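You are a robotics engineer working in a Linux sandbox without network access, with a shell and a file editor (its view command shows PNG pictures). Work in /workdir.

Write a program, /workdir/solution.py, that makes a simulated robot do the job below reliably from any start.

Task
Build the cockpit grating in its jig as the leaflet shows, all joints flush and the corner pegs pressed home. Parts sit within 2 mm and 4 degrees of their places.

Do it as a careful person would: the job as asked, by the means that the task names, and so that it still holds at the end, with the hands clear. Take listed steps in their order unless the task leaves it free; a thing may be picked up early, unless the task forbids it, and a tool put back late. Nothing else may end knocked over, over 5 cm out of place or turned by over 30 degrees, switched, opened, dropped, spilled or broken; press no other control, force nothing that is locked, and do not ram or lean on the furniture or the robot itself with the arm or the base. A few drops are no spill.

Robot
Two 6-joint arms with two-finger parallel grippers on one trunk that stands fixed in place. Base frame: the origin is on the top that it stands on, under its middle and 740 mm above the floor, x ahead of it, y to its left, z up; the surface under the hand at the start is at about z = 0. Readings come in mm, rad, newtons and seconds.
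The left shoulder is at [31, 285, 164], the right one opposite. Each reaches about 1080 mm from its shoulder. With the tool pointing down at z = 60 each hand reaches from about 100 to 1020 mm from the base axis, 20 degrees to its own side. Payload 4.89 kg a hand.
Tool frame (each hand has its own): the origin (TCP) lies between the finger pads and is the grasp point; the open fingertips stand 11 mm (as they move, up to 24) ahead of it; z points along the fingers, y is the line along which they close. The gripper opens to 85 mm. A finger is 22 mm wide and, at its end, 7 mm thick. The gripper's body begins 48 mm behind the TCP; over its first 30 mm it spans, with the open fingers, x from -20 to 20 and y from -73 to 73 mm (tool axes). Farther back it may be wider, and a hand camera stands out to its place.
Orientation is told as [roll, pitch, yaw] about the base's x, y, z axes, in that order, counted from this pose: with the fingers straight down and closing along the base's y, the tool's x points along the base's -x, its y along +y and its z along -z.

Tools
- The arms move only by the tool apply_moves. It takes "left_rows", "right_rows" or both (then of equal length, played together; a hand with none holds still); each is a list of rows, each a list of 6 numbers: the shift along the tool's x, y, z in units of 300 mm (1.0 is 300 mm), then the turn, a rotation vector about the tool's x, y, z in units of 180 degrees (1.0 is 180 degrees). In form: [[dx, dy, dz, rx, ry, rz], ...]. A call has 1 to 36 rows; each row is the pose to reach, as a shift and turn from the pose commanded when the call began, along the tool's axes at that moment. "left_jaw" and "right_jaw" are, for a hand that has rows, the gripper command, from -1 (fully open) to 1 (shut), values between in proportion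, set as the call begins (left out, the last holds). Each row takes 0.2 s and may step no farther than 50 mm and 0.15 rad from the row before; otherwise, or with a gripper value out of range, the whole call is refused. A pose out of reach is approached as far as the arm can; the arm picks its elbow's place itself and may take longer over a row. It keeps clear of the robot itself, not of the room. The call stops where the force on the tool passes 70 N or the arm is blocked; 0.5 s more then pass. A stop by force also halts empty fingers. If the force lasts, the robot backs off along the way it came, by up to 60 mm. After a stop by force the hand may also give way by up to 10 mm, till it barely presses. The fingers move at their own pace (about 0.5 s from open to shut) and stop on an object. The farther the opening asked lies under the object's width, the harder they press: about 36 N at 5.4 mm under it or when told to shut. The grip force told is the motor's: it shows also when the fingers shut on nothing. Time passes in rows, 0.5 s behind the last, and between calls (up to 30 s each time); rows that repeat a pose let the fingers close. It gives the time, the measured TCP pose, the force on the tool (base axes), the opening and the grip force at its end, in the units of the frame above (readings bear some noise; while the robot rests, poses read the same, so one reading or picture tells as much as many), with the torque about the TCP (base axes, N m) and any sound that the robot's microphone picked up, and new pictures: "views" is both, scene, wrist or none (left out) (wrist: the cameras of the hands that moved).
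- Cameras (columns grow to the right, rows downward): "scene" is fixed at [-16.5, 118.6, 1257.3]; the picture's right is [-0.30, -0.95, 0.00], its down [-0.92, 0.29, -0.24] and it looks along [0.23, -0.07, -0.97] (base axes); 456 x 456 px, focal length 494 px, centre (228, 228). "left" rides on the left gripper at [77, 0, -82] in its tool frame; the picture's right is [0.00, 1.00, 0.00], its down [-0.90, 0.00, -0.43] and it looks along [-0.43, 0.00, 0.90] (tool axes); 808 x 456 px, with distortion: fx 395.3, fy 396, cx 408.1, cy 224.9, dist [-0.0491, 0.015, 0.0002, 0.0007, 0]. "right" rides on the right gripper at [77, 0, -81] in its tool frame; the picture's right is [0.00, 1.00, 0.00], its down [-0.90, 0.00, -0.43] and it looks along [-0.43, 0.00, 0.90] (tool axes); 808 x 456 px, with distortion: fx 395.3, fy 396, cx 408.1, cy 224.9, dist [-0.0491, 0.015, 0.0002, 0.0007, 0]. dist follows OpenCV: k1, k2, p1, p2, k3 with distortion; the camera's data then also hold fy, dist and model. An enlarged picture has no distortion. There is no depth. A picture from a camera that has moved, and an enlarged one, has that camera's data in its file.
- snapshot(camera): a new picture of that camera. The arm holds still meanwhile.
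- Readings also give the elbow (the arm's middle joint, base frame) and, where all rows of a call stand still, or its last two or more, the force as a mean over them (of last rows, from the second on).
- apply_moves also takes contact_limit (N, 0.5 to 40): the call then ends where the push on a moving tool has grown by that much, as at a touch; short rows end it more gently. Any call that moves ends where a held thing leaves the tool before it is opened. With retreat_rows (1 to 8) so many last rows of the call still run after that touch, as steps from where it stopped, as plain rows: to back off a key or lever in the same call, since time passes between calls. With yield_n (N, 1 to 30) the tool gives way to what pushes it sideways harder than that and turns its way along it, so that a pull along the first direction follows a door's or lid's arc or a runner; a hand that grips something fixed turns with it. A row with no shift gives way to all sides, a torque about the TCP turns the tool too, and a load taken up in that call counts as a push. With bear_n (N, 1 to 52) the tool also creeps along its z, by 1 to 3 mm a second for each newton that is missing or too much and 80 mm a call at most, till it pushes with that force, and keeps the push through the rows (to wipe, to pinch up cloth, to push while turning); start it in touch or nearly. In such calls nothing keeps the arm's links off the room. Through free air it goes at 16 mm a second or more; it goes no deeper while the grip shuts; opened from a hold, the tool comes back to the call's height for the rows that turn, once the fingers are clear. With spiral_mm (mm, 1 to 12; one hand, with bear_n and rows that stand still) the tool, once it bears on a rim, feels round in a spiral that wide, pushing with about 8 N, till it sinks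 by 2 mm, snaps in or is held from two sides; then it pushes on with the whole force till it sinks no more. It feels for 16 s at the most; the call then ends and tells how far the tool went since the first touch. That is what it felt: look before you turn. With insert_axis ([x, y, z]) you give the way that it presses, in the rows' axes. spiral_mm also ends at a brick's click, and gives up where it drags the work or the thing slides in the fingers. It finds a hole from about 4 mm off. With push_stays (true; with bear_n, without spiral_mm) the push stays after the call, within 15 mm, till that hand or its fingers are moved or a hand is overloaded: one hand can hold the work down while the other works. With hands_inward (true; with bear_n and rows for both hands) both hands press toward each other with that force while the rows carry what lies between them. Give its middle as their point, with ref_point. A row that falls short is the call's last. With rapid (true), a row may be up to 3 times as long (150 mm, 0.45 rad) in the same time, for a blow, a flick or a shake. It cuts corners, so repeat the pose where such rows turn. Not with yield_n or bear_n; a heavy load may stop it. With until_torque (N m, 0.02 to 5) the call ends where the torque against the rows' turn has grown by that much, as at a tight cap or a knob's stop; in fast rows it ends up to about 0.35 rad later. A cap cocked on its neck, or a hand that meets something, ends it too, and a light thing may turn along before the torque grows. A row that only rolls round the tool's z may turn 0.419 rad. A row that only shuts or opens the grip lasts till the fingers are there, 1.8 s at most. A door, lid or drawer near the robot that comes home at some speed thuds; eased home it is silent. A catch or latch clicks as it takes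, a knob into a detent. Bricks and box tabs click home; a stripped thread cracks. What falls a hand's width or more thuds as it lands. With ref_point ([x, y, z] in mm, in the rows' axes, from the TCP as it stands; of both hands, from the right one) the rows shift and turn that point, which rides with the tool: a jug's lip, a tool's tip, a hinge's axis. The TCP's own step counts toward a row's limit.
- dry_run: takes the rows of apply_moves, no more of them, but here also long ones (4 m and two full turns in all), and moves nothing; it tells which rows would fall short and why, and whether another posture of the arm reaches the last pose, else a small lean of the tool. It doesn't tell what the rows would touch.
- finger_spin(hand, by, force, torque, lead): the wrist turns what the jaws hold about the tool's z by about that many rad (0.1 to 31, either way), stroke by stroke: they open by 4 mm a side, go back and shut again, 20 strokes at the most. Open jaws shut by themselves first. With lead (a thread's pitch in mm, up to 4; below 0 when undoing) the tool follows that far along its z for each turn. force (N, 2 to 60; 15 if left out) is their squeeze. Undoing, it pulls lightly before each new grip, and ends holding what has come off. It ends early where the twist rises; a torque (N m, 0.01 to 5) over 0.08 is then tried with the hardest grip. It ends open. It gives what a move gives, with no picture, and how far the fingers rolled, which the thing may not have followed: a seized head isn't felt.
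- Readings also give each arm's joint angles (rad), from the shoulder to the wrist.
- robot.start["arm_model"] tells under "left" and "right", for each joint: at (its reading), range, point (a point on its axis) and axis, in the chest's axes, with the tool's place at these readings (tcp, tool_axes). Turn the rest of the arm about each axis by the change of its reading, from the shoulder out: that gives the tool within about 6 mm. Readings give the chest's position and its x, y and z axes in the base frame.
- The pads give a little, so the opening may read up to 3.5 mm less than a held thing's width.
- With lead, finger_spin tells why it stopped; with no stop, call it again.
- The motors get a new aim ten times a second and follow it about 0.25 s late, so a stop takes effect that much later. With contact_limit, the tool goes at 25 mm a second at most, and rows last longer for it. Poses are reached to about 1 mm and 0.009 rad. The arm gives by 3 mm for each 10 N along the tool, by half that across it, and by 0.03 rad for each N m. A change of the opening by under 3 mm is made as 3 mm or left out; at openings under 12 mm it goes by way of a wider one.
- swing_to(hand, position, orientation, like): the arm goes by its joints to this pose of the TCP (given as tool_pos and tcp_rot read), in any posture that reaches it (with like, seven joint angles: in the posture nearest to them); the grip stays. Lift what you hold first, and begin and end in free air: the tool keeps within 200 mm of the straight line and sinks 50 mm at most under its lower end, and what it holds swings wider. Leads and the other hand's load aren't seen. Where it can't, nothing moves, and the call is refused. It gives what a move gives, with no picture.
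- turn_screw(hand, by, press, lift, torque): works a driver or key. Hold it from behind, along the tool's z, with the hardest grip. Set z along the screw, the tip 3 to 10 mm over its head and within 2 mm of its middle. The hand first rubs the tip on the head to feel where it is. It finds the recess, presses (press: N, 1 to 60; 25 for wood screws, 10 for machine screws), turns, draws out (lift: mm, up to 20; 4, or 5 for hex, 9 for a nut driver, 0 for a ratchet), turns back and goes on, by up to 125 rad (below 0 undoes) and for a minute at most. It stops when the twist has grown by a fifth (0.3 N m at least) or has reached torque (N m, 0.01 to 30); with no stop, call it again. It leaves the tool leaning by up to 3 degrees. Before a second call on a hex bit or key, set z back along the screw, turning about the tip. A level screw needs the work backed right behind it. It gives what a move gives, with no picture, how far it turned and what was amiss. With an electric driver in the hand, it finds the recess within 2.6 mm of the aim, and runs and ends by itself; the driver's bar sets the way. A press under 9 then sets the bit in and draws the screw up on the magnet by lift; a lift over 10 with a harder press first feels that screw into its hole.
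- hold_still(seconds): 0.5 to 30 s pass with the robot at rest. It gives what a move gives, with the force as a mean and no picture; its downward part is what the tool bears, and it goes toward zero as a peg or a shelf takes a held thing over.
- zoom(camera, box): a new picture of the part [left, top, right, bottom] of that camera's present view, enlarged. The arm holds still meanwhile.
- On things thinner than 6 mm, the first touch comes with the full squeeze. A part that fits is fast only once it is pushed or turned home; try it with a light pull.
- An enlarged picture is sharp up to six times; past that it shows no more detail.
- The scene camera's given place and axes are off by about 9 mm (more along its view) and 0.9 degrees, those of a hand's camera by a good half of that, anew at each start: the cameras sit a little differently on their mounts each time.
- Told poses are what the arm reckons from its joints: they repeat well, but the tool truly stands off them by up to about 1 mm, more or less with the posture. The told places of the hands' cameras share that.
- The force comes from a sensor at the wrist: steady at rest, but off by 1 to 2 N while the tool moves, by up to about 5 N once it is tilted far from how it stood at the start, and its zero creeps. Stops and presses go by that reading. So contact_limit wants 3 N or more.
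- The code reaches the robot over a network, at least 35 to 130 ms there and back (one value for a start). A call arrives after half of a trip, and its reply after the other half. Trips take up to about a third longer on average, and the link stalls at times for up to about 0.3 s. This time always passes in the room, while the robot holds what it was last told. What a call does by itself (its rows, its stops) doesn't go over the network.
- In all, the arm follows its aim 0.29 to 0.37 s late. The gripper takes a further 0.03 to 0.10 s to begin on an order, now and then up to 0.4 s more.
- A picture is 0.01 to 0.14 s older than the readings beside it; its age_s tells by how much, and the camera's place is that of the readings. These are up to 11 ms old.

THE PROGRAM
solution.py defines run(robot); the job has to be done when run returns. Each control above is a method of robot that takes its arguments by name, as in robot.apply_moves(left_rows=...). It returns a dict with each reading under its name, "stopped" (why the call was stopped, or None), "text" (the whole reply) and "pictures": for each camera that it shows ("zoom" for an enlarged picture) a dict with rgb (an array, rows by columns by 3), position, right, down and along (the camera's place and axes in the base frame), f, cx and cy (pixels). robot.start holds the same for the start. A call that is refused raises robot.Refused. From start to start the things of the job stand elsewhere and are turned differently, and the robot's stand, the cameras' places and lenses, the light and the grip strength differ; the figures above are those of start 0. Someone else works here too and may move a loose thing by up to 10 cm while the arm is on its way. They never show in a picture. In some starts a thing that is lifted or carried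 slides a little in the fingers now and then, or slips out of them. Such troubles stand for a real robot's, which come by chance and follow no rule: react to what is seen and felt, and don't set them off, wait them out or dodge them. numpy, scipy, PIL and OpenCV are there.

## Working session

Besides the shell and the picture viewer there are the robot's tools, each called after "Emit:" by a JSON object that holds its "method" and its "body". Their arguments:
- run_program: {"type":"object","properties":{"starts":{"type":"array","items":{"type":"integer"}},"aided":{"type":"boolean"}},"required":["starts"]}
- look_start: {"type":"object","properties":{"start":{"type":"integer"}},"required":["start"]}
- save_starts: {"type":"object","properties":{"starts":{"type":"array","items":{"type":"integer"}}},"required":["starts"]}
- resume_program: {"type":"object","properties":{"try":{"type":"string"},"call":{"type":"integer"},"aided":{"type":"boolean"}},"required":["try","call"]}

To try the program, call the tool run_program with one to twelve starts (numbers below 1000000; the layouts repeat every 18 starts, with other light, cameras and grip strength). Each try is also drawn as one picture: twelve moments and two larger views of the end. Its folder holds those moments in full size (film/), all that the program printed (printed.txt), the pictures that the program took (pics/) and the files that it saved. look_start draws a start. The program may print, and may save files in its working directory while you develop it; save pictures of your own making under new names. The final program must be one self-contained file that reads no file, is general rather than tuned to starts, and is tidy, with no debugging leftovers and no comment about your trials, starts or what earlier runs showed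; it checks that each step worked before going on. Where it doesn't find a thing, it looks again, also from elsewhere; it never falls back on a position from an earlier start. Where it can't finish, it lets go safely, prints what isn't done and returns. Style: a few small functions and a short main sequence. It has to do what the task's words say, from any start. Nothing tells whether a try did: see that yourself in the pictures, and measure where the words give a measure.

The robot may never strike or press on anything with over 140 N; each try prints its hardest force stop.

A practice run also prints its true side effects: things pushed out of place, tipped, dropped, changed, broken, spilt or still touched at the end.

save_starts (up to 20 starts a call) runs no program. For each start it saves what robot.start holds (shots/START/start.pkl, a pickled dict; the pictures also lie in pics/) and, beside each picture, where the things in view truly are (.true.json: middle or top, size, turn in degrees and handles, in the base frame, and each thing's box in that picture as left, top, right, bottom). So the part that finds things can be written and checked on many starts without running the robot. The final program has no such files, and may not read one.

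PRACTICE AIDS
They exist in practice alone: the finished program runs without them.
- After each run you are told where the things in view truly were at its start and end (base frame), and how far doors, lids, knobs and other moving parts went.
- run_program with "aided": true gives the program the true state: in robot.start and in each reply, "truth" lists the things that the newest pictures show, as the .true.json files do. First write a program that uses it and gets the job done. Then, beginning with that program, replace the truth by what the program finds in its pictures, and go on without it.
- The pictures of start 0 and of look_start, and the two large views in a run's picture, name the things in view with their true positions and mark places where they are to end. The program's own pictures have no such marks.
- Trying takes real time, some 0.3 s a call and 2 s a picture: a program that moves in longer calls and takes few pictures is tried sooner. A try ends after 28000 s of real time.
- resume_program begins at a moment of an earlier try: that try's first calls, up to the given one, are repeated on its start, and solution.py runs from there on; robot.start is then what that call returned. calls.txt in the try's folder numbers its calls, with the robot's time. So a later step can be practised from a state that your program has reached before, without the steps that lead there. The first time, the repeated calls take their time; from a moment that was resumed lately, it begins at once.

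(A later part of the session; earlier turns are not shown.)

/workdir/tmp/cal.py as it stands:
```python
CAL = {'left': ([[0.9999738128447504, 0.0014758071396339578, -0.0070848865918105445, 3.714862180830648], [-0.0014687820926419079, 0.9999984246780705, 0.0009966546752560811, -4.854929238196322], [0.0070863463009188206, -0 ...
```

```bash
cd /workdir && cat src/e_plan.py src/f_take.py
```

```text
# ---------------------------------------------------------------- choosing how to carry a part

CARRY_HEIGHT = 55.0  # of a carried part's underside

# a part's pose where it lay, in the hand, and where it is to go
Plan = namedtuple("Plan", "arm kind part held slot")


def hold(kind, lean, ahead, clear, yaw=0.0):
    """A part's pose in a hand that leans. The fingers' lowest edge stands clear above the
    part's underside, and has the part's middle ahead of it."""
    edge = frame(11 * np.sign(lean), 0, -reach_of_tips(kind.width), pitch=-lean)
    return edge @ frame(ahead, 0, -clear, yaw=yaw)


def holds(kind):
    """Holds to build a part in: one of its ends is in the camera's view, and the fingers stay
    above the bars that it is to cross. A part on the wrong face leaves room for the other hand."""
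    if kind is PEG:
        return [hold(kind, 0, 0, kind.height - 9)]
    if kind is LYING_PEG:
        return [hold(kind, 0, 11, 0.7)]
    clear = kind.height - (15 if is_long(kind) else 6)
    return [hold(kind, 0, kind.length / 2 - end, clear)
            for end in ((68, 39) if kind.roll else (68, 39, kind.length - 38, 13))]


def loose_holds(kind):
    """Holds that only serve to take a part out of an awkward place."""
    if kind is STUB:
        return [hold(kind, 0, 0, 1, yaw) for yaw in (0, ACROSS)]
    if kind is LYING_PEG:
        return [hold(kind, lean, ahead, 0.7, yaw) for yaw in np.radians(range(-75, 91, 15))
                for lean, ahead in ((0, 0), (0, 9), (0, -9), (0.4, -2), (0.8, 0))]
    farthest = kind.length // 2 - 39
    return [hold(kind, lean, ahead, 5) for lean in (0, 0.4, 0.8)
            for ahead in range(-farthest, farthest + 1, 40)]


def span(plan):
    """The room that the part takes between the fingers."""
    return np.ptp(carry(plan.held, np.concatenate(plan.kind.shape))[:, 1])


def finger_points(plan):
    """Points of the fingers as they stand open round the part."""
    opening = span(plan) + 8
    sections = [(z, 11, 8 if z < 8 else 13) for z in range(0, 37, 4)] + [(39, 20, 24), (48, 20, 32)]
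    return carry(plan.part @ inv(plan.held),
                 [(x * half, side * (opening / 2 + y * thick), z - reach_of_tips(opening))
                  for z, half, thick in sections
                  for x in (-1, -0.5, 0, 0.5, 1) for y in (0, 0.5, 1) for side in (-1, 1)])


def in_the_jig(arm, points):
    """How many of these points touch the jig or what is built in it."""
    solids = [box(0, 0, JIG.length, JIG.width, -PLATE_TOP, 0), *JIG.shape]
    solids += [carry(place, np.concatenate(kind.shape)) for kind, place in arm.bench.built]
    lows, highs = (np.array([bound(solid, axis=0) for solid in solids]) for bound in (np.min, np.max))
    points, margin = carry(inv(arm.jig), points)[:, None], [1, 1, 0]
    return ((lows - margin < points) & (points < highs + margin)).all(axis=2).any(axis=1).sum()


def settings(arm, kind, place):
    """The poses to which an arm may bring a part: to its place in the jig, any way round, or,
    if it is on the wrong face, half tipped over to meet the other hand. For a peg they meet beside
    the jig, for a bar midway between the arms."""
    slot, (x, y) = arm.jig @ place, arm.jig[:2, 3]
    if not kind.roll:
        return [slot @ frame(yaw=turns * ACROSS) for turns in range(0, 4, 1 if kind is PEG else 2)]
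    tipped = frame(z=90, roll=-arm.side * np.pi / 4)
    if kind is LYING_PEG:
        way = arm.side if arm.side * y < 30 else -arm.side
        meeting = frame(x, y + 240 * way) @ tipped @ frame(yaw=-arm.side * ACROSS)
        return [meeting] if arm.bench.other(arm).suits(slot) else []
    return [frame(arm.base[0] + 335) @ tipped @ turn
            for turn, quarters in ((np.eye(4), -arm.side), (FLIP, arm.side))
            if (kind.roll + quarters) % 4 != 2]


def route(plan, start):
    """The hand's poses that carry the part from a start to over its slot. It turns only abreast
    of the jig, midway between the robot and the leaflet, with a bar level or else the hand upright."""
    ends = [above(pose, max(15, CARRY_HEIGHT - heights(plan.kind, pose).min()))
            for pose in (start, plan.slot)]
    lean = 0 if plan.kind is LYING_PEG else -numbers(plan.held)[4]
    hands = [pose @ inv(plan.held) for pose in ends]
    abreast = [frame(plan.arm.jig[0, 3], pose[1, 3], max(end[2, 3] for end in ends),
                     0, lean, numbers(hand)[5]) @ frame(*-plan.held[:3, 3])
               for pose, hand in zip(ends, hands)]
    return [hands[0], *abreast, hands[1]]


def feasible(plan):
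    """Whether the hand has room at the part, and the arm gets there."""
    arm, grip = plan.arm, plan.part @ inv(plan.held)
    return arm.bench.has_room(grip) and arm.bench.use(arm).reaches(*arm.way_to(grip))


def aimed(plan, slots, start, *first):
    """The plan with the slot that the hand turns least for, of those in reach, or None."""
    def turn(slot):
        here, there = (plan.arm.unwound(pose @ inv(plan.held)) for pose in (start, slot))
        return abs(there[5] - here[5])

    for slot in sorted(slots, key=turn):
        plan, end = plan._replace(slot=slot), slot @ inv(plan.held)
        away = above(end @ frame(z=45), 150)
        if plan.arm.reaches(*first, *route(plan, start), end, away, pivot=plan.held[:3, 3]):
            return plan
    return None


def choose(sight, get_holds, get_slots, tolerance):
    """The best plan that can be carried out, or None. It grips where the fingers have room, and
    away from the grips that were tried before."""
    view, bench = sight.view, sight.view.arm.bench
    taken = (view.likeness("mat") < 0.5) & ~view.cover(sight.pose, sight.kind.shape) & view.clear("mat")
    taken = np.float32(taken & on_the_mat(sight.pose))

    def doubt(plan):
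        points, grip = finger_points(plan), plan.part @ inv(plan.held)
        tips = points[points[:, 2] < points[:, 2].min() + 20] * [1, 1, 0] + [0, 0, 10]
        return (20 * sample(taken, view.pixels(np.eye(4), tips)).mean()
                + 6 * np.log2(1 + in_the_jig(plan.arm, points))
                + 3 * sum(gap(grip, other) < 20 for other in bench.tried))

    def effort(plan):
        x, _, _, _, lean, skew = np.abs(numbers(inv(plan.held)))
        yaw = plan.arm.unwound(plan.part @ inv(plan.held))[5]
        return x / 40 + 2 * lean + np.sin(2 * skew) ** 2 + abs(yaw) / 10 + plan.arm.parked() / 2

    ways = (sight.kind, sight.pose), (rolled(sight.kind, 2 * sight.kind.roll), sight.pose @ FLIP)
    plans = [Plan(arm, kind, part, held, None) for arm in bench.arms
             for kind, part in ways for held in get_holds(kind)]
    for plan in sorted(plans, key=lambda plan: doubt(plan) + effort(plan)):
        grip, slots = plan.part @ inv(plan.held), get_slots(plan.arm, plan.kind)
        if slots and doubt(plan) < tolerance and feasible(plan):
            if plan := aimed(plan, slots, plan.part, *plan.arm.way_to(grip)):
                P(" plan", plan.arm.name, plan.part, numbers(inv(plan.held))[[0, 4, 5]].round(1), "doubt", doubt(plan), "slot", plan.slot @ inv(plan.held))  #D
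                bench.tried.append(grip)
                return plan
    return None


def spare_places(bench):
    """Places in the free lanes next to the jig on either side, the more central one first."""
    bench.survey()
    x, y = bench.arms[0].jig[:2, 3]
    clear = (mat_map(bench.views, x - 150, 300) > 0.5).mean(axis=1) > 0.95
    lanes = LANES[np.convolve(clear, np.ones(17), "same") == 17]
    sides = lanes[lanes < y - 210][-1:], lanes[lanes > y + 210][:1]
    P(" spare", sides)  #D
    return [frame(x, lane) for lane in sorted(np.concatenate(sides), key=abs)]


# ---------------------------------------------------------------- taking and carrying a part

IN_THE_HAND = np.array([5, 1.5, 1, 0.005, 0.015, 0.008])
END_ON = np.array([1.5, 1.2, 1.5, 0.005, 0.02, 0])


def close_on(plan):
    """Shuts the fingers, and checks that the part is between them."""
    arm = plan.arm
    arm.plan = plan
    arm.go(opening=0)
    arm.go()
    P(" grip", arm.opening, arm.force)  #D
    least, slack = (plan.kind.width - 3.5, 1.2) if on_the_mat(plan.part) else (6, 12)
    if not least < arm.opening < span(plan) + slack:
        let_go(arm)
        raise Trouble("the fingers did not close on it")
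    return plan


def take(plan):
    """Grips the part. Gives the plan with the part's pose and hold as they came out."""
    arm, kind, part = plan.arm, plan.kind, plan.part
    arm.travel(above(part @ inv(plan.held), 45), span(plan) + (8 if on_the_mat(part) else 14))
    match = fit([arm.look()], kind, part, ON_THE_MAT, (12, 6, 3, 2))
    P(" hover", inv(part) @ match.pose, quality(match), agrees(match), len(LOG) - 1)  #D
    if agrees(match) or kind is LYING_PEG and quality(match) > 0.55:
        part = above(match.pose, part[2, 3] - match.pose[2, 3])
    elif on_the_mat(part):
        raise Trouble("it is no longer where it was seen")
    arm.lower(part @ inv(plan.held), 18)
    held = inv(arm.pose) @ part
    P(" sunk", inv(plan.held) @ held)  #D
    edge = carry(inv(held), [(x, 0, -reach_of_tips(kind.width)) for x in (-11, 11)])[:, 2].min()
    if edge > (3 if kind is LYING_PEG else kind.height - 4):
        raise Trouble("the fingers find no room beside it")
    held = frame(held[0, 3], 0, held[2, 3], *numbers(plan.held)[3:])
    plan = close_on(plan._replace(part=arm.pose @ held, held=held))
    if on_the_mat(part) and not is_peg(kind):
        if not agrees(fit([arm.look()], kind, plan.part, IN_THE_HAND, (12, 5, 3, 2))):
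            let_go(arm)
            raise Trouble("it lies otherwise between the fingers than it should")
    return plan


def haul(plan):
    arm = plan.arm.bench.use(plan.arm)
    arm.go(*route(plan, arm.aim @ plan.held), pivot=plan.held[:3, 3], step=35)


def holding(arm):
    return arm.plan is not None and arm.opening > 5


def seen_hold(plan):
    """Looks how the part now sits in the hand."""
    arm, kind = plan.arm, plan.kind
    view = arm.look()
    if not holding(arm):
        raise Trouble("it has slipped out of the fingers")
    match = fit([view], kind, arm.pose @ plan.held, END_ON if kind is PEG else IN_THE_HAND,
                (12, 5, 3, 2) if is_peg(kind) else (30, 12, 5, 3, 2))
    P(" inhand", inv(arm.pose @ plan.held) @ match.pose, quality(match), agrees(match), len(match.errors), view.no)  #D
    return inv(arm.pose) @ match.pose if quality(match) > 0.4 else plan.held


def let_go(arm):
    """Opens the fingers and draws them off. The part is to be looked for where it was held."""
    plan, arm.plan = arm.plan, None
    arm.bench.last_seen = [arm.pose @ plan.held]
    arm.go(opening=(arm.opening if arm.opening > 5 else span(plan)) + 8)
    arm.go(arm.aim @ frame(z=45))


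def set_down(plan):
    """Carries the part to a slot on the mat and leaves it there."""
    haul(plan)
    plan.arm.lower(above(plan.slot @ inv(plan.held), -5))
    let_go(plan.arm)


def put_back(arm):
    """Empties a hand: a part that it still holds goes back to where it lay, or else straight down."""
    if holding(arm) and not holding(arm.bench.other(arm)):
        try:
            set_down(arm.plan._replace(slot=arm.plan.part))
        except Trouble:
            if holding(arm):
                arm.sink(160)
    if arm.plan:
        let_go(arm)


def shift(bench, sight):
    """Takes a part from where it lies awkwardly to a free place beside the jig. A peg that may
    stand on end is set down at a slant, so that it falls over."""
    slant = frame(z=10, pitch=0.7) if sight.kind is STUB else np.eye(4)
    for place in spare_places(bench):
        slots = [place @ slant, place @ FLIP @ slant]
        if plan := choose(sight, loose_holds, lambda *_: slots, np.inf):
            return set_down(take(plan))
    raise Trouble("neither arm reaches it")


def from_the_other_side(plan):
    """The kind and pose of a part that is held out half tipped over, as the other hand has them."""
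    middle = plan.arm.pose @ seen_hold(plan) @ frame(z=plan.kind.height / 2)
    if plan.kind is LYING_PEG:
        kind, turn = PEG, frame(pitch=ACROSS) @ frame(yaw=plan.arm.side * ACROSS)
    else:
        quarters = int(np.sign(numbers(middle)[3]))
        kind, turn = rolled(plan.kind, quarters), frame(roll=-quarters * ACROSS) @ FLIP
    return rolled(kind, 2 * kind.roll), middle @ turn @ frame(z=-kind.height / 2)


def hand_over(plan, place):
    """Passes a part to the other hand, which grips it at right angles and so turns it by a
    quarter. Gives that hand's plan."""
    giver, taker = plan.arm, plan.arm.bench.other(plan.arm)
    haul(plan)
    kind, part = from_the_other_side(plan)
    held = holds(kind)[is_short(kind)]
    grip = taker.jig @ inv(giver.jig) @ part @ inv(held)
    taker.travel(grip @ frame(z=60), kind.width + 16)
    taker.trim(grip)
    P(" meet", giver.pose, taker.pose, taker.force)  #D
    below = frame(*grip[:2, 3], yaw=numbers(grip)[5])
    taken = close_on(Plan(taker, kind, below, held, None))
    let_go(giver)
    giver.park()
    if plan := aimed(taken, settings(taker, kind, place), taker.aim @ held):
        return plan
    raise Trouble("the other arm does not reach its place")
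```

```bash
cd /workdir && cat src/g_job.py src/dev.py src/x_res.py tmp/x.py; cat rp.py; cat sm.sh; cat cal.py
```

```text
# ---------------------------------------------------------------- building

def lay(plan):
    """Lowers a bar into the mouth of its slot, feeling for it if need be. Gives whether it is in."""
    arm, mouth = plan.arm, 6.3 if is_long(plan.kind) else 8
    arm.lower(above(plan.slot, 28) @ frame(x=-12) @ inv(plan.held))
    seat = plan.slot @ inv(seen_hold(plan))
    arm.lower(above(seat, -2), 15)
    P(" laid", inv(seat) @ arm.pose)  #D
    for _ in range(2):
        if arm.pose[2, 3] - seat[2, 3] > mouth:
            arm.bear(8, spiral_mm=4)
            P(" felt", inv(seat) @ arm.pose)  #D
    return arm.pose[2, 3] - seat[2, 3] < mouth


def stick(plan):
    """Feels a peg into its hole and pushes it down. Gives whether it found the hole."""
    arm = plan.arm
    arm.go(above(plan.slot, 28) @ inv(plan.held))
    seat = plan.slot @ inv(seen_hold(plan))
    arm.trim(above(seat, 22))
    P(" above", arm.pose[:3, 3] - seat[:3, 3])  #D
    for feeling in ({}, {}, {"spiral_mm": 4}):
        arm.bear(10, **feeling)
        P(" stuck", arm.pose[:3, 3] - seat[:3, 3], arm.force)  #D
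        if arm.pose[2, 3] - seat[2, 3] < 11:
            arm.bear(24)
            P(" home", arm.pose[:3, 3] - seat[:3, 3], arm.force, "snap" in arm.text)  #D
            return True
    return False


def insert(plan):
    """Carries a part to its slot, starts it there and lets it go."""
    haul(plan)
    for _ in range(3):
        if (stick if plan.kind is PEG else lay)(plan):
            return let_go(plan.arm)
        plan.arm.go(above(plan.arm.aim, 20))
    raise Trouble("it does not go into its place")


def press(bench, kind, place):
    """Presses a part home with the shut fingers. Gives whether they felt it at its proper height."""
    spots = [place @ frame(x, 0, kind.height + reach_of_tips(0))
             for x in ([0] if kind is PEG else [-100, 100] if is_long(kind) else [-60, 60])]
    arm = bench.use(max(bench.arms, key=lambda arm: (all(arm.suits(arm.jig @ spot) for spot in spots),
                                                     not arm.parked())))
    for spot in spots:
        top = frame(*(arm.jig @ spot)[:3, 3], yaw=0 if arm.parked() else numbers(arm.aim)[5])
        (arm.travel if apart(arm.aim, top) > 250 else arm.go)(above(top, 32), opening=0)
        arm.sink(38, 4 if kind is PEG else 8)
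        P(" press", arm.pose[2, 3] - top[2, 3])  #D
        for force in (32, 45) if kind is PEG else (15, 30):
            if arm.pose[2, 3] - top[2, 3] > (-0.5 if kind is PEG else 1.0):
                arm.bear(force)
                P("  bear", arm.pose[2, 3] - top[2, 3], arm.force, "snap" in arm.text)  #D
        proud = arm.pose[2, 3] - top[2, 3]
        arm.go(above(top, 32))
        if kind is PEG and proud > 0.3:
            raise Trouble(f"it still stands {proud:.0f} mm too high")
        if not -4 < proud < 1:
            P("TROUBLE proud", proud)  #D
            return False
    return True


def seated(sight, place):
    """Whether a bar that is seen may already lie in its slot. That a short one lies on the wrong
    face is not sure to be seen there, but will be felt."""
    slot = inv(sight.view.arm.jig @ place) @ sight.pose
    off = np.abs(carry(slot, [(-80, 0, 0), (80, 0, 0)])[:, 1]).max()
    return (is_short(sight.kind) or not sight.kind.roll) and off < 6 and abs(slot[0, 3]) < 8


def bring(bench, kind, place):
    """Finds a part and takes it to its place. Gives False if it only got it part of the way."""
    fallen = kind is PEG and bench.last_seen and on_the_grating(bench)
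    sight = fallen[0] if fallen else locate(bench, LYING_PEG if kind is PEG else kind)
    if not is_peg(kind) and seated(sight, place) and press(bench, kind, place):
        return True
    plan = on_the_mat(sight.pose) and choose(sight, holds, partial(settings, place=place),
                                             2 if kind is PEG else 6)
    if not plan:
        shift(bench, sight)
        return False
    plan = take(plan)
    while plan.kind.roll:
        plan = hand_over(plan, place)
    insert(plan)
    return True


def build(bench, kind, place):
    """Sets a part home at its place. Where a step fails, it finds the part anew."""
    bench.tried, bench.last_seen, started = [], [], False
    for attempt in range(1, 17):
        try:
            started = started or bring(bench, kind, place)
            if started and press(bench, kind, place):
                bench.built.append((kind, place))
                return
            started = False
        except Trouble as trouble:
            print(f"{kind.name}: {trouble}")
            P("TROUBLE", trouble, len(LOG), [a.text[:12] for a in bench.arms])  #D
            for arm in bench.arms:
                put_back(arm)
            if attempt % 4 == 0:
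                bench.last_seen = [bench.arms[0].jig]
    raise Failure(f"the {kind.name} can't be set in its place")


def prepare(bench):
    """Draws the hands back from the leaflet, and finds the jig with both."""
    for arm in bench.arms:
        x, y = arm.pose[:2, 3]
        arm.go(frame(min(x, ROOMY), arm.side * max(arm.side * y, 100), 330))
    bench.survey()
    for arm in reversed(bench.arms):
        find_jig(bench, arm)
    bench.map_backdrop()
    P('backdrop', bench.wall)  #D


def run(robot):
    bench = Bench(robot)
    try:
        prepare(bench)
        for kind, place in LEAFLET:
            P(kind.name, place[:2, 3])  #D
            build(bench, kind, place)
        print("The grating is built.")
    except (Trouble, Failure) as reason:
        missing = ", ".join(kind.name for kind, _ in LEAFLET[len(bench.built):])
        print(f"Stopped, as {reason}. Not built in: {missing}.")
    for arm in bench.arms:
        with suppress(Trouble):
            put_back(arm)
            arm.park()

import pickle as _pk, time as _tm
np.set_printoptions(suppress=True, precision=3, linewidth=170)
LOG = []
_OUT = open('dbg.txt', 'w')
def P(*a):
    print(*[(numbers(x) * [1, 1, 1, 57.3, 57.3, 57.3]).round(1) if isinstance(x, np.ndarray) and x.shape == (4, 4)
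            else round(float(x), 2) if isinstance(x, (float, np.floating)) else x for x in a], file=_OUT, flush=True)
_vi = View.__init__
def _init(self, arm, picture):
    _vi(self, arm, picture)
    import sys
    self.no = len(LOG)
    who = [sys._getframe(k).f_code.co_name for k in (2, 3, 4)]
    LOG.append(dict(pic=picture, name=arm.name, hand=arm.pose, opening=arm.opening, who=who, arm=arm,
                    jig=arm.jig, err=arm.mount_error, built=len(arm.bench.built)))
View.__init__ = _init
_run = run
def run(robot):
    t = _tm.time()
    try:
        _run(robot)
        with suppress(Exception):
            a = [e['arm'] for e in LOG if e['name'] == 'right'][0]
            look_at(a, a.jig, [(0, 0.5), (0, 0.3), (0, 0)], 300)
    finally:
        for e in LOG:
            a = e.pop('arm'); e.update(mount_error=a.mount_error, mat_tint=a.mat_tint, jig=a.jig, base=a.base)
        _pk.dump(LOG, open('log.pkl', 'wb'))
        print('real', round(_tm.time() - t), 'pics', len(LOG))

def mk(robot, cal, built=0):
    robot.start.setdefault("arm_model", {"left": {"point": [[60., 420., 0]]}, "right": {"point": [[60., -420., 0]]}})
    bench = Bench(robot)
    bench.built += LEAFLET[:built]
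    for a in bench.arms:
        a.mount_error, a.mat_tint, a.jig = (np.array(x) for x in cal[a.name])
    return bench

def go_on(bench, count, seen=None, survey=True):
    global bring
    if survey:
        bench.survey(); bench.map_backdrop()
    old = bring
    def first(bench, kind, place):
        global bring
        bring = old
        if seen is not None: bench.last_seen = [seen]
        return old(bench, kind, place)
    bring = first
    for kind, place in LEAFLET[len(bench.built):][:count]:
        P(kind.name, place[:2, 3])
        build(bench, kind, place)

insert0, COUNT, RNG = insert, [0], np.random.default_rng()
def insert(plan):
    if plan.kind is not PEG: return insert0(plan)
    COUNT[0] += 1
    if COUNT[0] % 3 == 0: return insert0(plan)
    arm = plan.arm
    x, y = RNG.uniform(-1, 1, 2) * [125, 90]
    goal = arm.jig @ frame(x, y, 2)
    haul(plan._replace(slot=frame(*goal[:3, 3], yaw=numbers(plan.slot)[5])))
    P("DROP", round(x), round(y), goal[:2, 3].round())
    if RNG.random() < 0.5:
        arm.go(above(arm.aim, 25))
    arm.play([arm.aim @ frame(*RNG.uniform(-12, 12, 2)), arm.aim], **{arm.name + "_jaw": 0.3})
    arm.opening = 0
    raise Trouble("test drop")
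import pickle, glob, types, numpy as np, cv2, sys
from PIL import Image
exec(''.join(open(f).read() for f in sorted(glob.glob('/workdir/src/[a-m]_*.py'))))
np.set_printoptions(suppress=True, precision=3, linewidth=170)
def P(*a): print(*[(numbers(x)*[1,1,1,57.3,57.3,57.3]).round(1) if isinstance(x,np.ndarray) and x.shape==(4,4) else round(float(x),2) if isinstance(x,(float,np.floating)) else x for x in a])
def view_of(e,no=0):
    a=types.SimpleNamespace(name=e['name'],mount_error=e['mount_error'],mat_tint=e['mat_tint'],jig=e['jig'],base=e['base'])
    a.bench=types.SimpleNamespace(built=LEAFLET[:e.get('built',0)],foot=lambda y,r:1e9,tried=[]); a.pose,a.opening=e['hand'],e['opening']
    v=View(a,e['pic']); v.no=no; v.who=e['who']; v.e=e
    p=e['pic']; v.rgb=cv2.undistort(p['rgb'],v.lens,np.asarray(p['dist'],float)) if 'dist' in p else p['rgb']
    return v
class Lazy:
    def __init__(s,L): s.L=L
    def __len__(s): return len(s.L)
    def __getitem__(s,k): return [s[i] for i in range(len(s.L))[k]] if isinstance(k,slice) else view_of(s.L[k],k)
def load(run,start='*'):
    d=glob.glob(f'/workdir/runs/{run:03d}_start{start}')[0]
    return Lazy(pickle.load(open(d+'/log.pkl','rb')))
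def draw(v,fits=(),mask=True):
    im=v.rgb.copy()
    if mask:
        c,_=cv2.findContours(np.uint8(v.clear(fits[0].kind.colour if fits else 'mat')),cv2.RETR_LIST,cv2.CHAIN_APPROX_NONE); cv2.drawContours(im,c,-1,(0,120,255),1)
    for _,pose,pts,err in fits:
        ok=err<2.2
        if len(pts):
            for u,o in zip(v.pixels(pose,pts),ok): cv2.circle(im,(int(u[0]*16),int(u[1]*16)),14,(0,255,0) if o else (255,0,255),-1,cv2.LINE_AA,4)
    return im
def mont(ims,name='tmp/a.png',c=2,s=1):
    ims=[cv2.resize(i if i.ndim==3 else np.dstack([i]*3),None,fx=s,fy=s,interpolation=cv2.INTER_AREA) for i in ims]
    h=max(i.shape[0] for i in ims); w=max(i.shape[1] for i in ims)
    W=Image.new('RGB',(w*c,h*((len(ims)+c-1)//c)))
    for k,im in enumerate(ims): W.paste(Image.fromarray(np.uint8(np.clip(im,0,255))),(w*(k%c),h*(k//c)))
    W.save(name)
#!/bin/bash
# sm.sh RUN : summary of each start's dbg
for d in /workdir/runs/$(printf %03d $1)_start*; do echo "== ${d##*/} $(grep -h '^cal left' $d/dbg.txt | sed 's/.*\] \[/[/' | cut -c1-18) $(tail -2 $d/printed.txt | head -1 | cut -c1-110)"
awk '/^(long|short|ash|corner)/{part=$1" "$2; n++} /TROUBLE|^ spare|^ held/{print "  #" n, part, substr($0,1,100)}' $d/dbg.txt | sed 's/ \[.time.*//' | cut -c1-125; done
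import pickle,glob,sys
d=glob.glob(f'/workdir/runs/{int(sys.argv[1]):03d}_start{sys.argv[2] if len(sys.argv)>2 else "*"}')[0]
L=pickle.load(open(d+'/log.pkl','rb'))
print('CAL =',{e['name']:(e['mount_error'].tolist(),e['mat_tint'].tolist(),e['jig'].tolist()) for e in L})
if len(sys.argv)>3:  # call number of picture no
    print('call',[l for l in open(d+'/calls.txt') if 'snapshot' in l][int(sys.argv[3])],file=sys.stderr)
```

```bash
cd /workdir && cp -r src old/src_ctx7 && for r in $(seq 44 53); do ./sm.sh $r 2>/dev/null | grep -E "^==|left the tool|slipped" | cut -c1-150; done | head -90
```

```text
== 044_start8  real 195 pics 1
== 045_start13 [394.93  50.84  15 The grating is built.
== 045_start14 [394.95  50.75  15 The grating is built.
== 045_start15 [394.56   1.16  14 The grating is built.
  #8 short batten TROUBLE the right arm was held up: stopped in row 8 (right hand): the held thing left the tool; the 
== 045_start16 [394.68  -0.25  14 The grating is built.
== 045_start17 [ 395.49 -150.34   The grating is built.
== 045_start8 [344.96  99.22  15 Stopped, as no further corner peg is to be seen. Not built in: corner peg.
== 046_start0 [394.02  50.66  15 The grating is built.
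== 046_start1 [394.22  99.5   15 The grating is built.
== 046_start17 [ 395.61 -150.36   The grating is built.
== 046_start2 [394.32  50.2   15 The grating is built.
== 046_start3 [395.61 249.01  14 The grating is built.
  #16 corner peg TROUBLE the left arm was held up: stopped in row 4 (left hand): the held thing left the tool; the co
== 046_start8 [344.99  99.16  15 The grating is built.
== 047_start10 [345.49 100.23  15 The grating is built.
== 047_start11 [395.39  49.91  15 The grating is built.
  #10 short batten TROUBLE the left arm was held up: stopped in row 5 (left hand): the held thing left the tool; the co
== 047_start12 [344.68  50.21  14 The grating is built.
== 047_start4                                  ~~~~^^^^^^^
== 047_start5 [395.52 150.38  14 The grating is built.
== 047_start6 [394.56 -49.57  14 The grating is built.
  #13 corner peg TROUBLE the left arm was held up: stopped in row 5 (left hand): the held thing left the tool; the co
== 047_start7 [344.96 101.37  14 The grating is built.
== 047_start9 [395.38 -49.33  14 The grating is built.
== 048_start12 [344.67  50.1   14 The grating is built.
== 048_start300 [344.71  49.73  14 Stopped, as no further long frame rail is to be seen. Not built in: long frame rail, long frame rail, long bat
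  #1 long frame TROUBLE the right arm was held up: stopped in row 23 (right hand): the held thing left the tool; the
== 048_start301 [394.85  50.15  14 Stopped, as the short batten can't be set in its place. Not built in: short batten, short batten, short batten
== 048_start302 [396.14  49.59  14 The grating is built.
== 048_start4 [ 395.99 -149.52   The grating is built.
  #5 long batten TROUBLE the left arm was held up: stopped in row 5 (left hand): the held thing left the tool; the co
  #12 ash batten TROUBLE the right arm was held up: stopped in row 5 (right hand): the held thing left the tool; the 
  #14 corner peg TROUBLE the left arm was held up: stopped in row 10 (left hand): the held thing left the tool; the c
== 048_start7 [344.98 101.29  14 The grating is built.
== 049_start301  real 85 pics 10
== 050_start300      raise Failure(f"the {kind.name} can't be set in its place")
  #1 long frame TROUBLE the right arm was held up: stopped in row 6 (right hand): the held thing left the tool; the 
== 051_start12 [344.67  50.11  15 real 276 pics 39
== 051_start15 [394.47   1.05  14 real 209 pics 37
== 051_start3 [395.65 248.86  14 real 293 pics 38
  #1 long frame TROUBLE the left arm was held up: stopped in row 7 (left hand): the held thing left the tool; the co
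== 051_start4 [ 396.01 -149.57   real 302 pics 51
== 051_start7 [344.96 101.36  14 real 267 pics 42
== 051_start9 [395.43 -49.31  14 real 191 pics 37
  #1 long frame TROUBLE the left arm was held up: stopped in row 4 (left hand): the held thing left the tool; the co
== 052_start12 [344.6   50.22  15 real 239 pics 34
== 052_start15 [394.54   1.11  14 real 237 pics 34
== 052_start4 [ 395.97 -149.56   real 280 pics 46
== 052_start7 [344.95 101.36  14 real 247 pics 37
== 053_start303 [395.4   -0.2   15 Stopped, as no further corner peg is to be seen. Not built in: corner peg.
  #3 long batten TROUBLE the left arm was held up: stopped in row 6 (left hand): the held thing left the tool; the co
  #13 corner peg TROUBLE the left arm was held up: stopped in row 10 (left hand): the held thing left the tool; the c
  #15 corner peg TROUBLE the right arm was held up: stopped in row 17 (right hand): the held thing left the tool; the
  #15 corner peg TROUBLE the left arm was held up: stopped in row 24 (left hand): the held thing left the tool; the c
== 053_start304 [394.78   0.26  14 Stopped, as no further corner peg is to be seen. Not built in: corner peg.
== 053_start305 [ 395.28 -150.22   Stopped, as no further corner peg is to be seen. Not built in: corner peg.
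== 053_start310 [ 394.85 -149.67   The grating is built.
== 053_start318 [345.63  50.74  14 Stopped, as no further corner peg is to be seen. Not built in: corner peg.
== 053_start319 [395.4   49.2   15 The grating is built.
  #14 corner peg TROUBLE the right arm was held up: stopped in row 5 (right hand): the held thing left the tool; the 
```

```bash
cd /workdir && ls runs | tail -30 && du -sh runs && df -h /workdir | tail -1 && awk '/^corner/{f=1} f' runs/053_start303/dbg.txt | grep -v "^  dry\|^ held" | cut -c1-170 | tail -120
```

```text
047_start12
047_start4
047_start5
047_start6
047_start7
047_start9
048_start12
048_start300
048_start301
048_start302
048_start4
048_start7
049_start301
050_start300
051_start12
051_start15
051_start3
051_start4
051_start7
051_start9
052_start12
052_start15
052_start4
052_start7
053_start303
053_start304
053_start305
053_start310
053_start318
053_start319
16G	runs
/dev/vda        252G   18G   64G  22% /
refused 5.055386445320543 is not a number from -5 to 5
 nothing at [ 491.5 -369.     0.     0.     0.     0. ] 633
 nothing at [ 491.5 -210.     0.     0.     0.     0. ] 634
 nothing at [ 491.5 -210.     0.     0.     0.     0. ] 635
 nothing at [ 706.4 -639.1    0.     0.     0.    20. ] 636
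refused -5.074550320659908 is not a number from -5 to 5
 hints corner peg [677. 478.] [ 719. -706.] [ 492. -373.] [110. 881.] [ 61. 410.] [ 81. 460.]
 nothing at [ 492. -373.    0.    0.    0.    0.] 647
 nothing at [110.2 881.    0.    0.    0.   20. ] 648
 examine 649 1 [196.  303.4  17.   -0.1  -0.6 -57.9] 0.34 False
 nothing at [ 61.2 409.9   0.    0.    0.  -40. ] 649
 nothing at [ 81.4 459.5   0.    0.    0.   50. ] 651
 hints corner peg [677. 478.] [678. 496.] [ 392. -220.] [ 726. -412.] [ 727. -541.] [40.  6.]
 examine 660 1 [737.6 497.6  15.9   0.7  -3.7 -35.4] 0.69 True
 spare (array([-415]), array([210]))
TROUBLE neither arm reaches it 670 ['time: 6395.0', 'time: 6412.3']
 stubs 670
 examine 673 1 [631.3 117.8  18.6  -0.4   2.5  77.2] 0.62 True
 examine 673 1 [ 615.4 -131.8   41.    -0.3    2.3  -21.9] 0.32 False
 nothing at [395.4  -0.2  15.1   0.    0.   90. ] 673
 examine 676 1 [ 626.7 -138.4   23.9   -0.4   -6.1  -16.4] 0.46 True
 nothing at [395.4  -0.2  15.1   0.    0.   90. ] 676
 hints corner peg [678. 486.] [ 726. -408.] [ 707. -639.] [640.  -1.] [ 491. -210.] [719. 674.]
 examine 678 1 [754.4 488.1  15.5  -0.7   7.3 -21.7] 0.61 True
 nothing at [ 706.9 -639.4    0.     0.     0.    20. ] 681
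refused -5.074522532637972 is not a number from -5 to 5
 examine 682 1 [644.4  -2.4  12.   -0.5 -13.4 -23.1] 0.4 False
 examine 682 1 [627.8 105.7  37.7  -0.4   5.3  79.8] 0.7 True
 spare (array([-430]), array([210]))
TROUBLE neither arm reaches it 693 ['time: 6582.9', 'time: 6599.2']
 stubs 693
 examine 696 1 [497.7  74.2  17.3  -0.9   0.8  88.7] 0.68 True
 spare (array([-420]), array([210]))
 plan right [497.6  74.2  17.3   0.    0.8  88.7] [ 0.   0.  -1.6] doubt 26.76 slot [395.4 201.   24.8   0.    0.  -90. ]
 hover [ 1.6  2.6 -0.1  0.   0.  -0.1] 0.34 False 706
 sunk [-0.2  0.5 -1.4  0.2  0.3 -0. ]
 grip 0.0 [0.8 0.6 0.9]
TROUBLE the fingers did not close on it 707 ['time: 6645.8', 'time: 6682.1']
 stubs 707
 examine 710 1 [643.8  -0.7  52.8  -0.4  -2.2 -58.8] 0.48 True
 nothing at [497.2  74.5  16.    0.3   0.6  88.7] 710
 examine 712 1 [628.4 108.5  32.2  -0.9   5.1  83.4] 0.43 True
 nothing at [497.2  74.5  16.    0.3   0.6  88.7] 712
 hints corner peg [677. 490.] [ 392. -220.] [ 492. -369.] [ 491. -210.] [ 711. -404.] [ 31. 345.]
 examine 714 1 [679.2 630.2  19.7  -0.1   2.3  85.1] 0.59 False
 nothing at [676.9 490.4   0.    0.    0.   80. ] 714
 examine 716 1 [ 627.8 -134.2   24.2   -0.7   -5.    12.5] 0.46 False
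 nothing at [ 392.4 -219.9    0.     0.     0.   -70. ] 716
 examine 718 1 [ 623.5 -137.9   30.1    0.1   -3.8   -0.8] 0.41 True
 nothing at [ 392.4 -219.9    0.     0.     0.   -70. ] 718
 nothing at [ 492. -369.    0.    0.    0.    0.] 720
 nothing at [ 491. -210.    0.    0.    0.    0.] 721
 nothing at [ 491. -210.    0.    0.    0.    0.] 722
 nothing at [ 30.7 345.3   0.    0.    0.   40. ] 724
 nothing at [ 30.7 345.3   0.    0.    0.   40. ] 725
 hints corner peg [677. 487.] [690. 656.] [ 491. -370.] [641.  -1.] [ 706. -640.] [ 491. -210.]
 examine 734 1 [682.6 641.2  10.7   0.5   6.  -90.5] 0.63 False
 examine 734 1 [723.7 666.7   9.2  -0.7  -8.5 -14.1] 0.59 True
 nothing at [677. 487.   0.   0.   0. -90.] 734
 nothing at [690.  656.5   0.    0.    0.  -90. ] 737
refused 5.059815502419522 is not a number from -5 to 5
 nothing at [ 491.  -369.5    0.     0.     0.     0. ] 738
 examine 739 1 [637.3   0.7  37.4  -0.1   1.9 -46.2] 0.42 False
 examine 739 1 [628.7 110.4  30.3  -0.2   3.1  80.8] 0.69 True
 spare (array([-435]), array([210]))
TROUBLE neither arm reaches it 750 ['time: 7077.9', 'time: 7094.4']
 stubs 750
 examine 753 1 [633.4 139.4  40.5  -0.1   1.3 -62.9] 0.53 True
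 examine 753 1 [497.5 -71.7  13.2  -0.2  -2.7 -87.9] 0.75 True
 spare (array([-420]), array([210]))
 plan right [497.5 -71.7  13.2   0.    2.7  92.1] [ 0.   0.  -1.6] doubt 32.95 slot [395.4 219.   24.8   0.    0.   90. ]
 hover [ 2.5  0.2  0.   0.   0.  -3.3] 0.35 False 764
 sunk [ 0.6 -0.3 -4.2 -0.3 -0.2  0.2]
TROUBLE the fingers find no room beside it 765 ['time: 7144.5', 'time: 7175.0']
 stubs 765
 examine 768 1 [630.3 115.6  22.1  -0.2   4.9  78.8] 0.68 True
 examine 768 1 [ 621.2 -132.8   33.7   -0.6   -0.6  -10.1] 0.37 False
 nothing at [395.4  -0.2  15.1   0.    0.   90. ] 768
 examine 771 1 [ 395.7 -234.5   -5.4   -0.    11.9  -92.6] 0.71 True
 plan left [ 395.7 -235.5    0.     0.     0.    87.4] [-11.   0.   0.] doubt 0.0 slot [395.4 265.1  99.8  -0.  -45.  -90. ]
 hover [ 3.8 -0.3  0.5  0.   0.  -0.9] 0.25 False 773
TROUBLE it is no longer where it was seen 774 ['time: 7251.2', 'time: 7233.0']
 stubs 774
 examine 777 1 [ 627.1 -158.    22.1   -0.2   -3.8   12.2] 0.43 False
 nothing at [ 395.7 -235.5    0.     0.     0.   -92.6] 777
 examine 779 1 [ 625.9 -136.7   35.7   -0.2   -3.9    9.7] 0.44 False
 nothing at [ 395.7 -235.5    0.     0.     0.   -92.6] 779
 hints corner peg [ 393. -220.] [ 727. -541.] [ 491. -210.] [ 710. -404.] [ 86. 372.] [ 93. 363.]
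 examine 781 1 [ 628.1 -133.9   23.9   -0.7   -5.1   12.5] 0.45 False
 nothing at [ 393.3 -219.6    0.     0.     0.   -70. ] 781
 examine 783 1 [ 623.9 -136.8   33.1    0.2   -4.1    7.8] 0.49 True
 nothing at [ 393.3 -219.6    0.     0.     0.   -70. ] 783
 examine 785 1 [ 711.5 -731.2   30.    -1.1    0.4   -0.4] 0.38 False
 nothing at [ 491. -210.    0.    0.    0.    0.] 787
 nothing at [ 491. -210.    0.    0.    0.    0.] 788
 examine 790 1 [229.3 298.7   1.3   0.3  -1.4 -56.8] 0.33 False
 nothing at [ 86.5 372.    0.    0.    0.  -70. ] 790
 nothing at [ 86.5 372.    0.    0.    0.  -70. ] 792
 examine 793 1 [201.7 298.3  34.8  -0.1   1.8 -57. ] 0.31 False
 nothing at [ 92.8 362.6   0.    0.    0.   30. ] 793
 nothing at [ 92.8 362.6   0.    0.    0.   30. ] 795
 hints corner peg [678. 488.] [ 707. -639.] [737. 497.] [ 711. -401.] [721. 674.] [ 492. -210.]
 examine 804 1 [724.9 506.   16.3  -0.5  -4.4 -37.4] 0.67 False
 nothing at [ 706.8 -639.1    0.     0.     0.    20. ] 806
refused -5.0750286741896105 is not a number from -5 to 5
 examine 807 1 [766.6 481.6  15.   -0.2  -0.1 -24.7] 0.58 False
 nothing at [737.  497.4   0.    0.    0.  -20. ] 807
 examine 809 1 [ 691.4 -651.1    3.4   -0.3   -1.1  -79.8] 0.63 True
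 nothing at [ 710.7 -400.8    0.     0.     0.    10. ] 809
 nothing at [ 491.5 -210.     0.     0.     0.     0. ] 811
 nothing at [ 491.5 -210.     0.     0.     0.     0. ] 812
 hints corner peg [678. 484.] [690. 650.] [ 706. -641.] [ 727. -436.] [ 718. -707.] [109. 880.]
 examine 821 1 [682.3 628.3   9.1   0.4   1.9 -93.3] 0.63 False
 examine 821 1 [724.5 665.9   9.9  -0.8  -5.7 -15.3] 0.56 True
 nothing at [677.5 483.5   0.    0.    0.  -90. ] 821
 nothing at [689.5 650.5   0.    0.    0.  -90. ] 824
refused 5.044768417877079 is not a number from -5 to 5
 nothing at [ 706.4 -640.9    0.     0.     0.    10. ] 825
refused -5.074938600991314 is not a number from -5 to 5
 nothing at [109.4 880.3   0.    0.    0.   20. ] 827
```

```bash
cd /workdir && awk '/^corner/{f=1} f' runs/053_start303/dbg.txt | grep -E "^corner|DROP|TROUBLE|stubs|plan|spare|home" | cut -c1-150 | head -70; ls runs/053_start303 runs/053_start303/film
```

```text
corner peg [125. -85.]
 plan right [ 527.8 -137.5    0.     0.     0.  -153.3] [-11.   0.   0.] doubt 0.0 slot [ 395.6 -264.9   99.8    0.   -45.    90. ]
DROP 86 -5 [400.  85.]
TROUBLE test drop 88 ['time: 1029.3', 'time: 1022.8']
 stubs 88 [396.  87.]
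 spare (array([-420]), array([210]))
 plan right [395.9  86.8  35.    0.    0.    0. ] [0. 0. 0.] doubt 0.0 slot [411.6 210.   29.2   0.   40.1   0. ]
 stubs 100
 plan left [416.4 209.9   0.    0.    0.    0.3] [-11.   0.   0.] doubt 0.0 slot [395.4 265.1  99.8  -0.  -45.  -90. ]
DROP -40 49 [347. -40.]
TROUBLE test drop 107 ['time: 1183.0', 'time: 1189.5']
 stubs 107
 plan right [555.3 -12.9   0.    0.    0.  -48.3] [-11.   0.   0.] doubt 0.04 slot [ 395.6 -264.9   99.8    0.   -45.    90. ]
TROUBLE STOP [ 395.2 -247.1  160.1   -0.3    0.1   -0.6] [] stopped in row 10 (left hand): the held thing left the tool; the commanded pose 
TROUBLE the left arm was held up: stopped in row 10 (left hand): the held thing left the tool; the commanded pose is now the measured one 114 ['time: 
 stubs 114
 plan right [ 548.2 -322.3    0.     0.     0.   -43.8] [-11.   0.   0.] doubt 0.0 slot [ 395.6 -264.9   99.8    0.   -45.    90. ]
DROP -73 -76 [471. -73.]
TROUBLE test drop 126 ['time: 1437.2', 'time: 1429.9']
 stubs 126 [477. -79.]
 spare (array([-415]), array([210]))
 plan right [477.1 -78.8  35.    0.    0.    0. ] [0. 0. 0.] doubt 0.0 slot [411.6 210.   29.2   0.   40.1   0. ]
 stubs 138
 plan left [ 418.7  209.9    0.     0.     0.  -179.4] [-11.   0.   0.] doubt 0.0 slot [395.4 265.1  99.8  -0.  -45.  -90. ]
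DROP -44 11 [384. -43.]
TROUBLE test drop 145 ['time: 1596.5', 'time: 1604.2']
 stubs 145 [379. -53.]
 spare (array([-435]), array([210]))
 plan right [379.3 -53.   35.    0.    0.    0. ] [0. 0. 0.] doubt 0.0 slot [411.6 210.   29.2   0.   40.1   0. ]
 stubs 157 [336. -53.]
 spare (array([-420]), array([260]))
 plan right [336.4 -52.7  35.    0.    0.    0. ] [0. 0. 0.] doubt 0.0 slot [379.2 260.   29.2   0.   40.1 180. ]
 stubs 169 [330. -53.]
 spare (array([-415]), array([310]))
 plan right [330.5 -53.1  35.    0.    0.    0. ] [ 0.   0.  -1.6] doubt 0.0 slot [379.2 310.   29.2 -40.1   0.   90. ]
TROUBLE the fingers did not close on it 181 ['time: 1831.5', 'time: 1868.2']
 stubs 181
 spare (array([-435]), array([310]))
 plan right [413.2 208.2   0.    0.    0.  173.7] [ 0.   0.  -1.6] doubt 0.0 slot [395.4 310.   24.8   0.    0.   90. ]
 stubs 196
 plan left [395.3 308.7   0.    0.    0.    0.3] [-11.   0.   0.] doubt 0.0 slot [395.4 265.1  99.8  -0.  -45.  -90. ]
 home [ 0.934  0.553 -5.169] [-1.1 -4.2 21.6] True
corner peg [125.  85.]
 plan left [370.5 259.8   0.    0.    0.    0.2] [-11.   0.   0.] doubt 0.0 slot [395.4 265.1  99.8  -0.  -45.  -90. ]
DROP -31 -57 [453. -31.]
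TROUBLE test drop 208 ['time: 2187.0', 'time: 2194.2']
 stubs 208 [452. -15.] [458. -15.]
 spare (array([-420]), array([210]))
 plan right [452.4 -15.   35.    0.    0.    0. ] [0. 0. 0.] doubt 0.0 slot [411.6 210.   29.2   0.   40.1   0. ]
 stubs 220
 plan left [397.4 210.4   0.    0.    0.    2. ] [-11.   0.   0.] doubt 0.0 slot [395.4 265.1  99.8  -0.  -45.  -90. ]
DROP 106 85 [310. 107.]
TROUBLE test drop 227 ['time: 2368.0', 'time: 2373.7']
 stubs 227 [298. 110.]
 plan right [ 360.5 -324.7    0.     0.     0.    62.3] [-11.   0.   0.] doubt 0.0 slot [ 395.6 -264.9   99.8    0.   -45.    90. ]
TROUBLE it does not go into its place 239 ['time: 2565.1', 'time: 2477.1']
 stubs 239 [298. 108.] [332. -54.]
 spare (array([-420]), array([210]))
 plan right [332.  -54.3  35.    0.    0.    0. ] [0. 0. 0.] doubt 0.0 slot [411.6 210.   29.2   0.   40.1   0. ]
TROUBLE the fingers did not close on it 251 ['time: 2603.1', 'time: 2638.3']
 stubs 251 [298. 108.]
 plan left [ 557.2 -223.2    0.     0.     0.    51.3] [-11.   0.   0.] doubt 0.0 slot [395.4 265.1  99.8  -0.  -45.  -90. ]
DROP 116 -36 [432. 116.]
TROUBLE test drop 261 ['time: 2764.2', 'time: 2770.9']
 stubs 261 [433. 119.] [298. 108.]
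 spare (array([-435]), array([210]))
 plan right [433.4 118.8  35.    0.    0.    0. ] [0. 0. 0.] doubt 0.0 slot [411.6 210.   29.2   0.   40.1   0. ]
 stubs 273 [297. 109.]
 plan left [409.6 209.9   0.    0.    0.  180. ] [-11.   0.   0.] doubt 0.0 slot [395.4 265.1  99.8  -0.  -45.  -90. ]
DROP -57 60 [335. -56.]
runs/053_start303:
calls.txt
dbg.txt
film
film.png
log.pkl
pics
printed.txt
solution.py

runs/053_start303/film:
00_0s.png
01_104s.png
02_264s.png
03_792s.png
04_1207s.png
05_1837s.png
06_2508s.png
07_3086s.png
08_3802s.png
09_5182s.png
10_6375s.png
11_7813s.png
```

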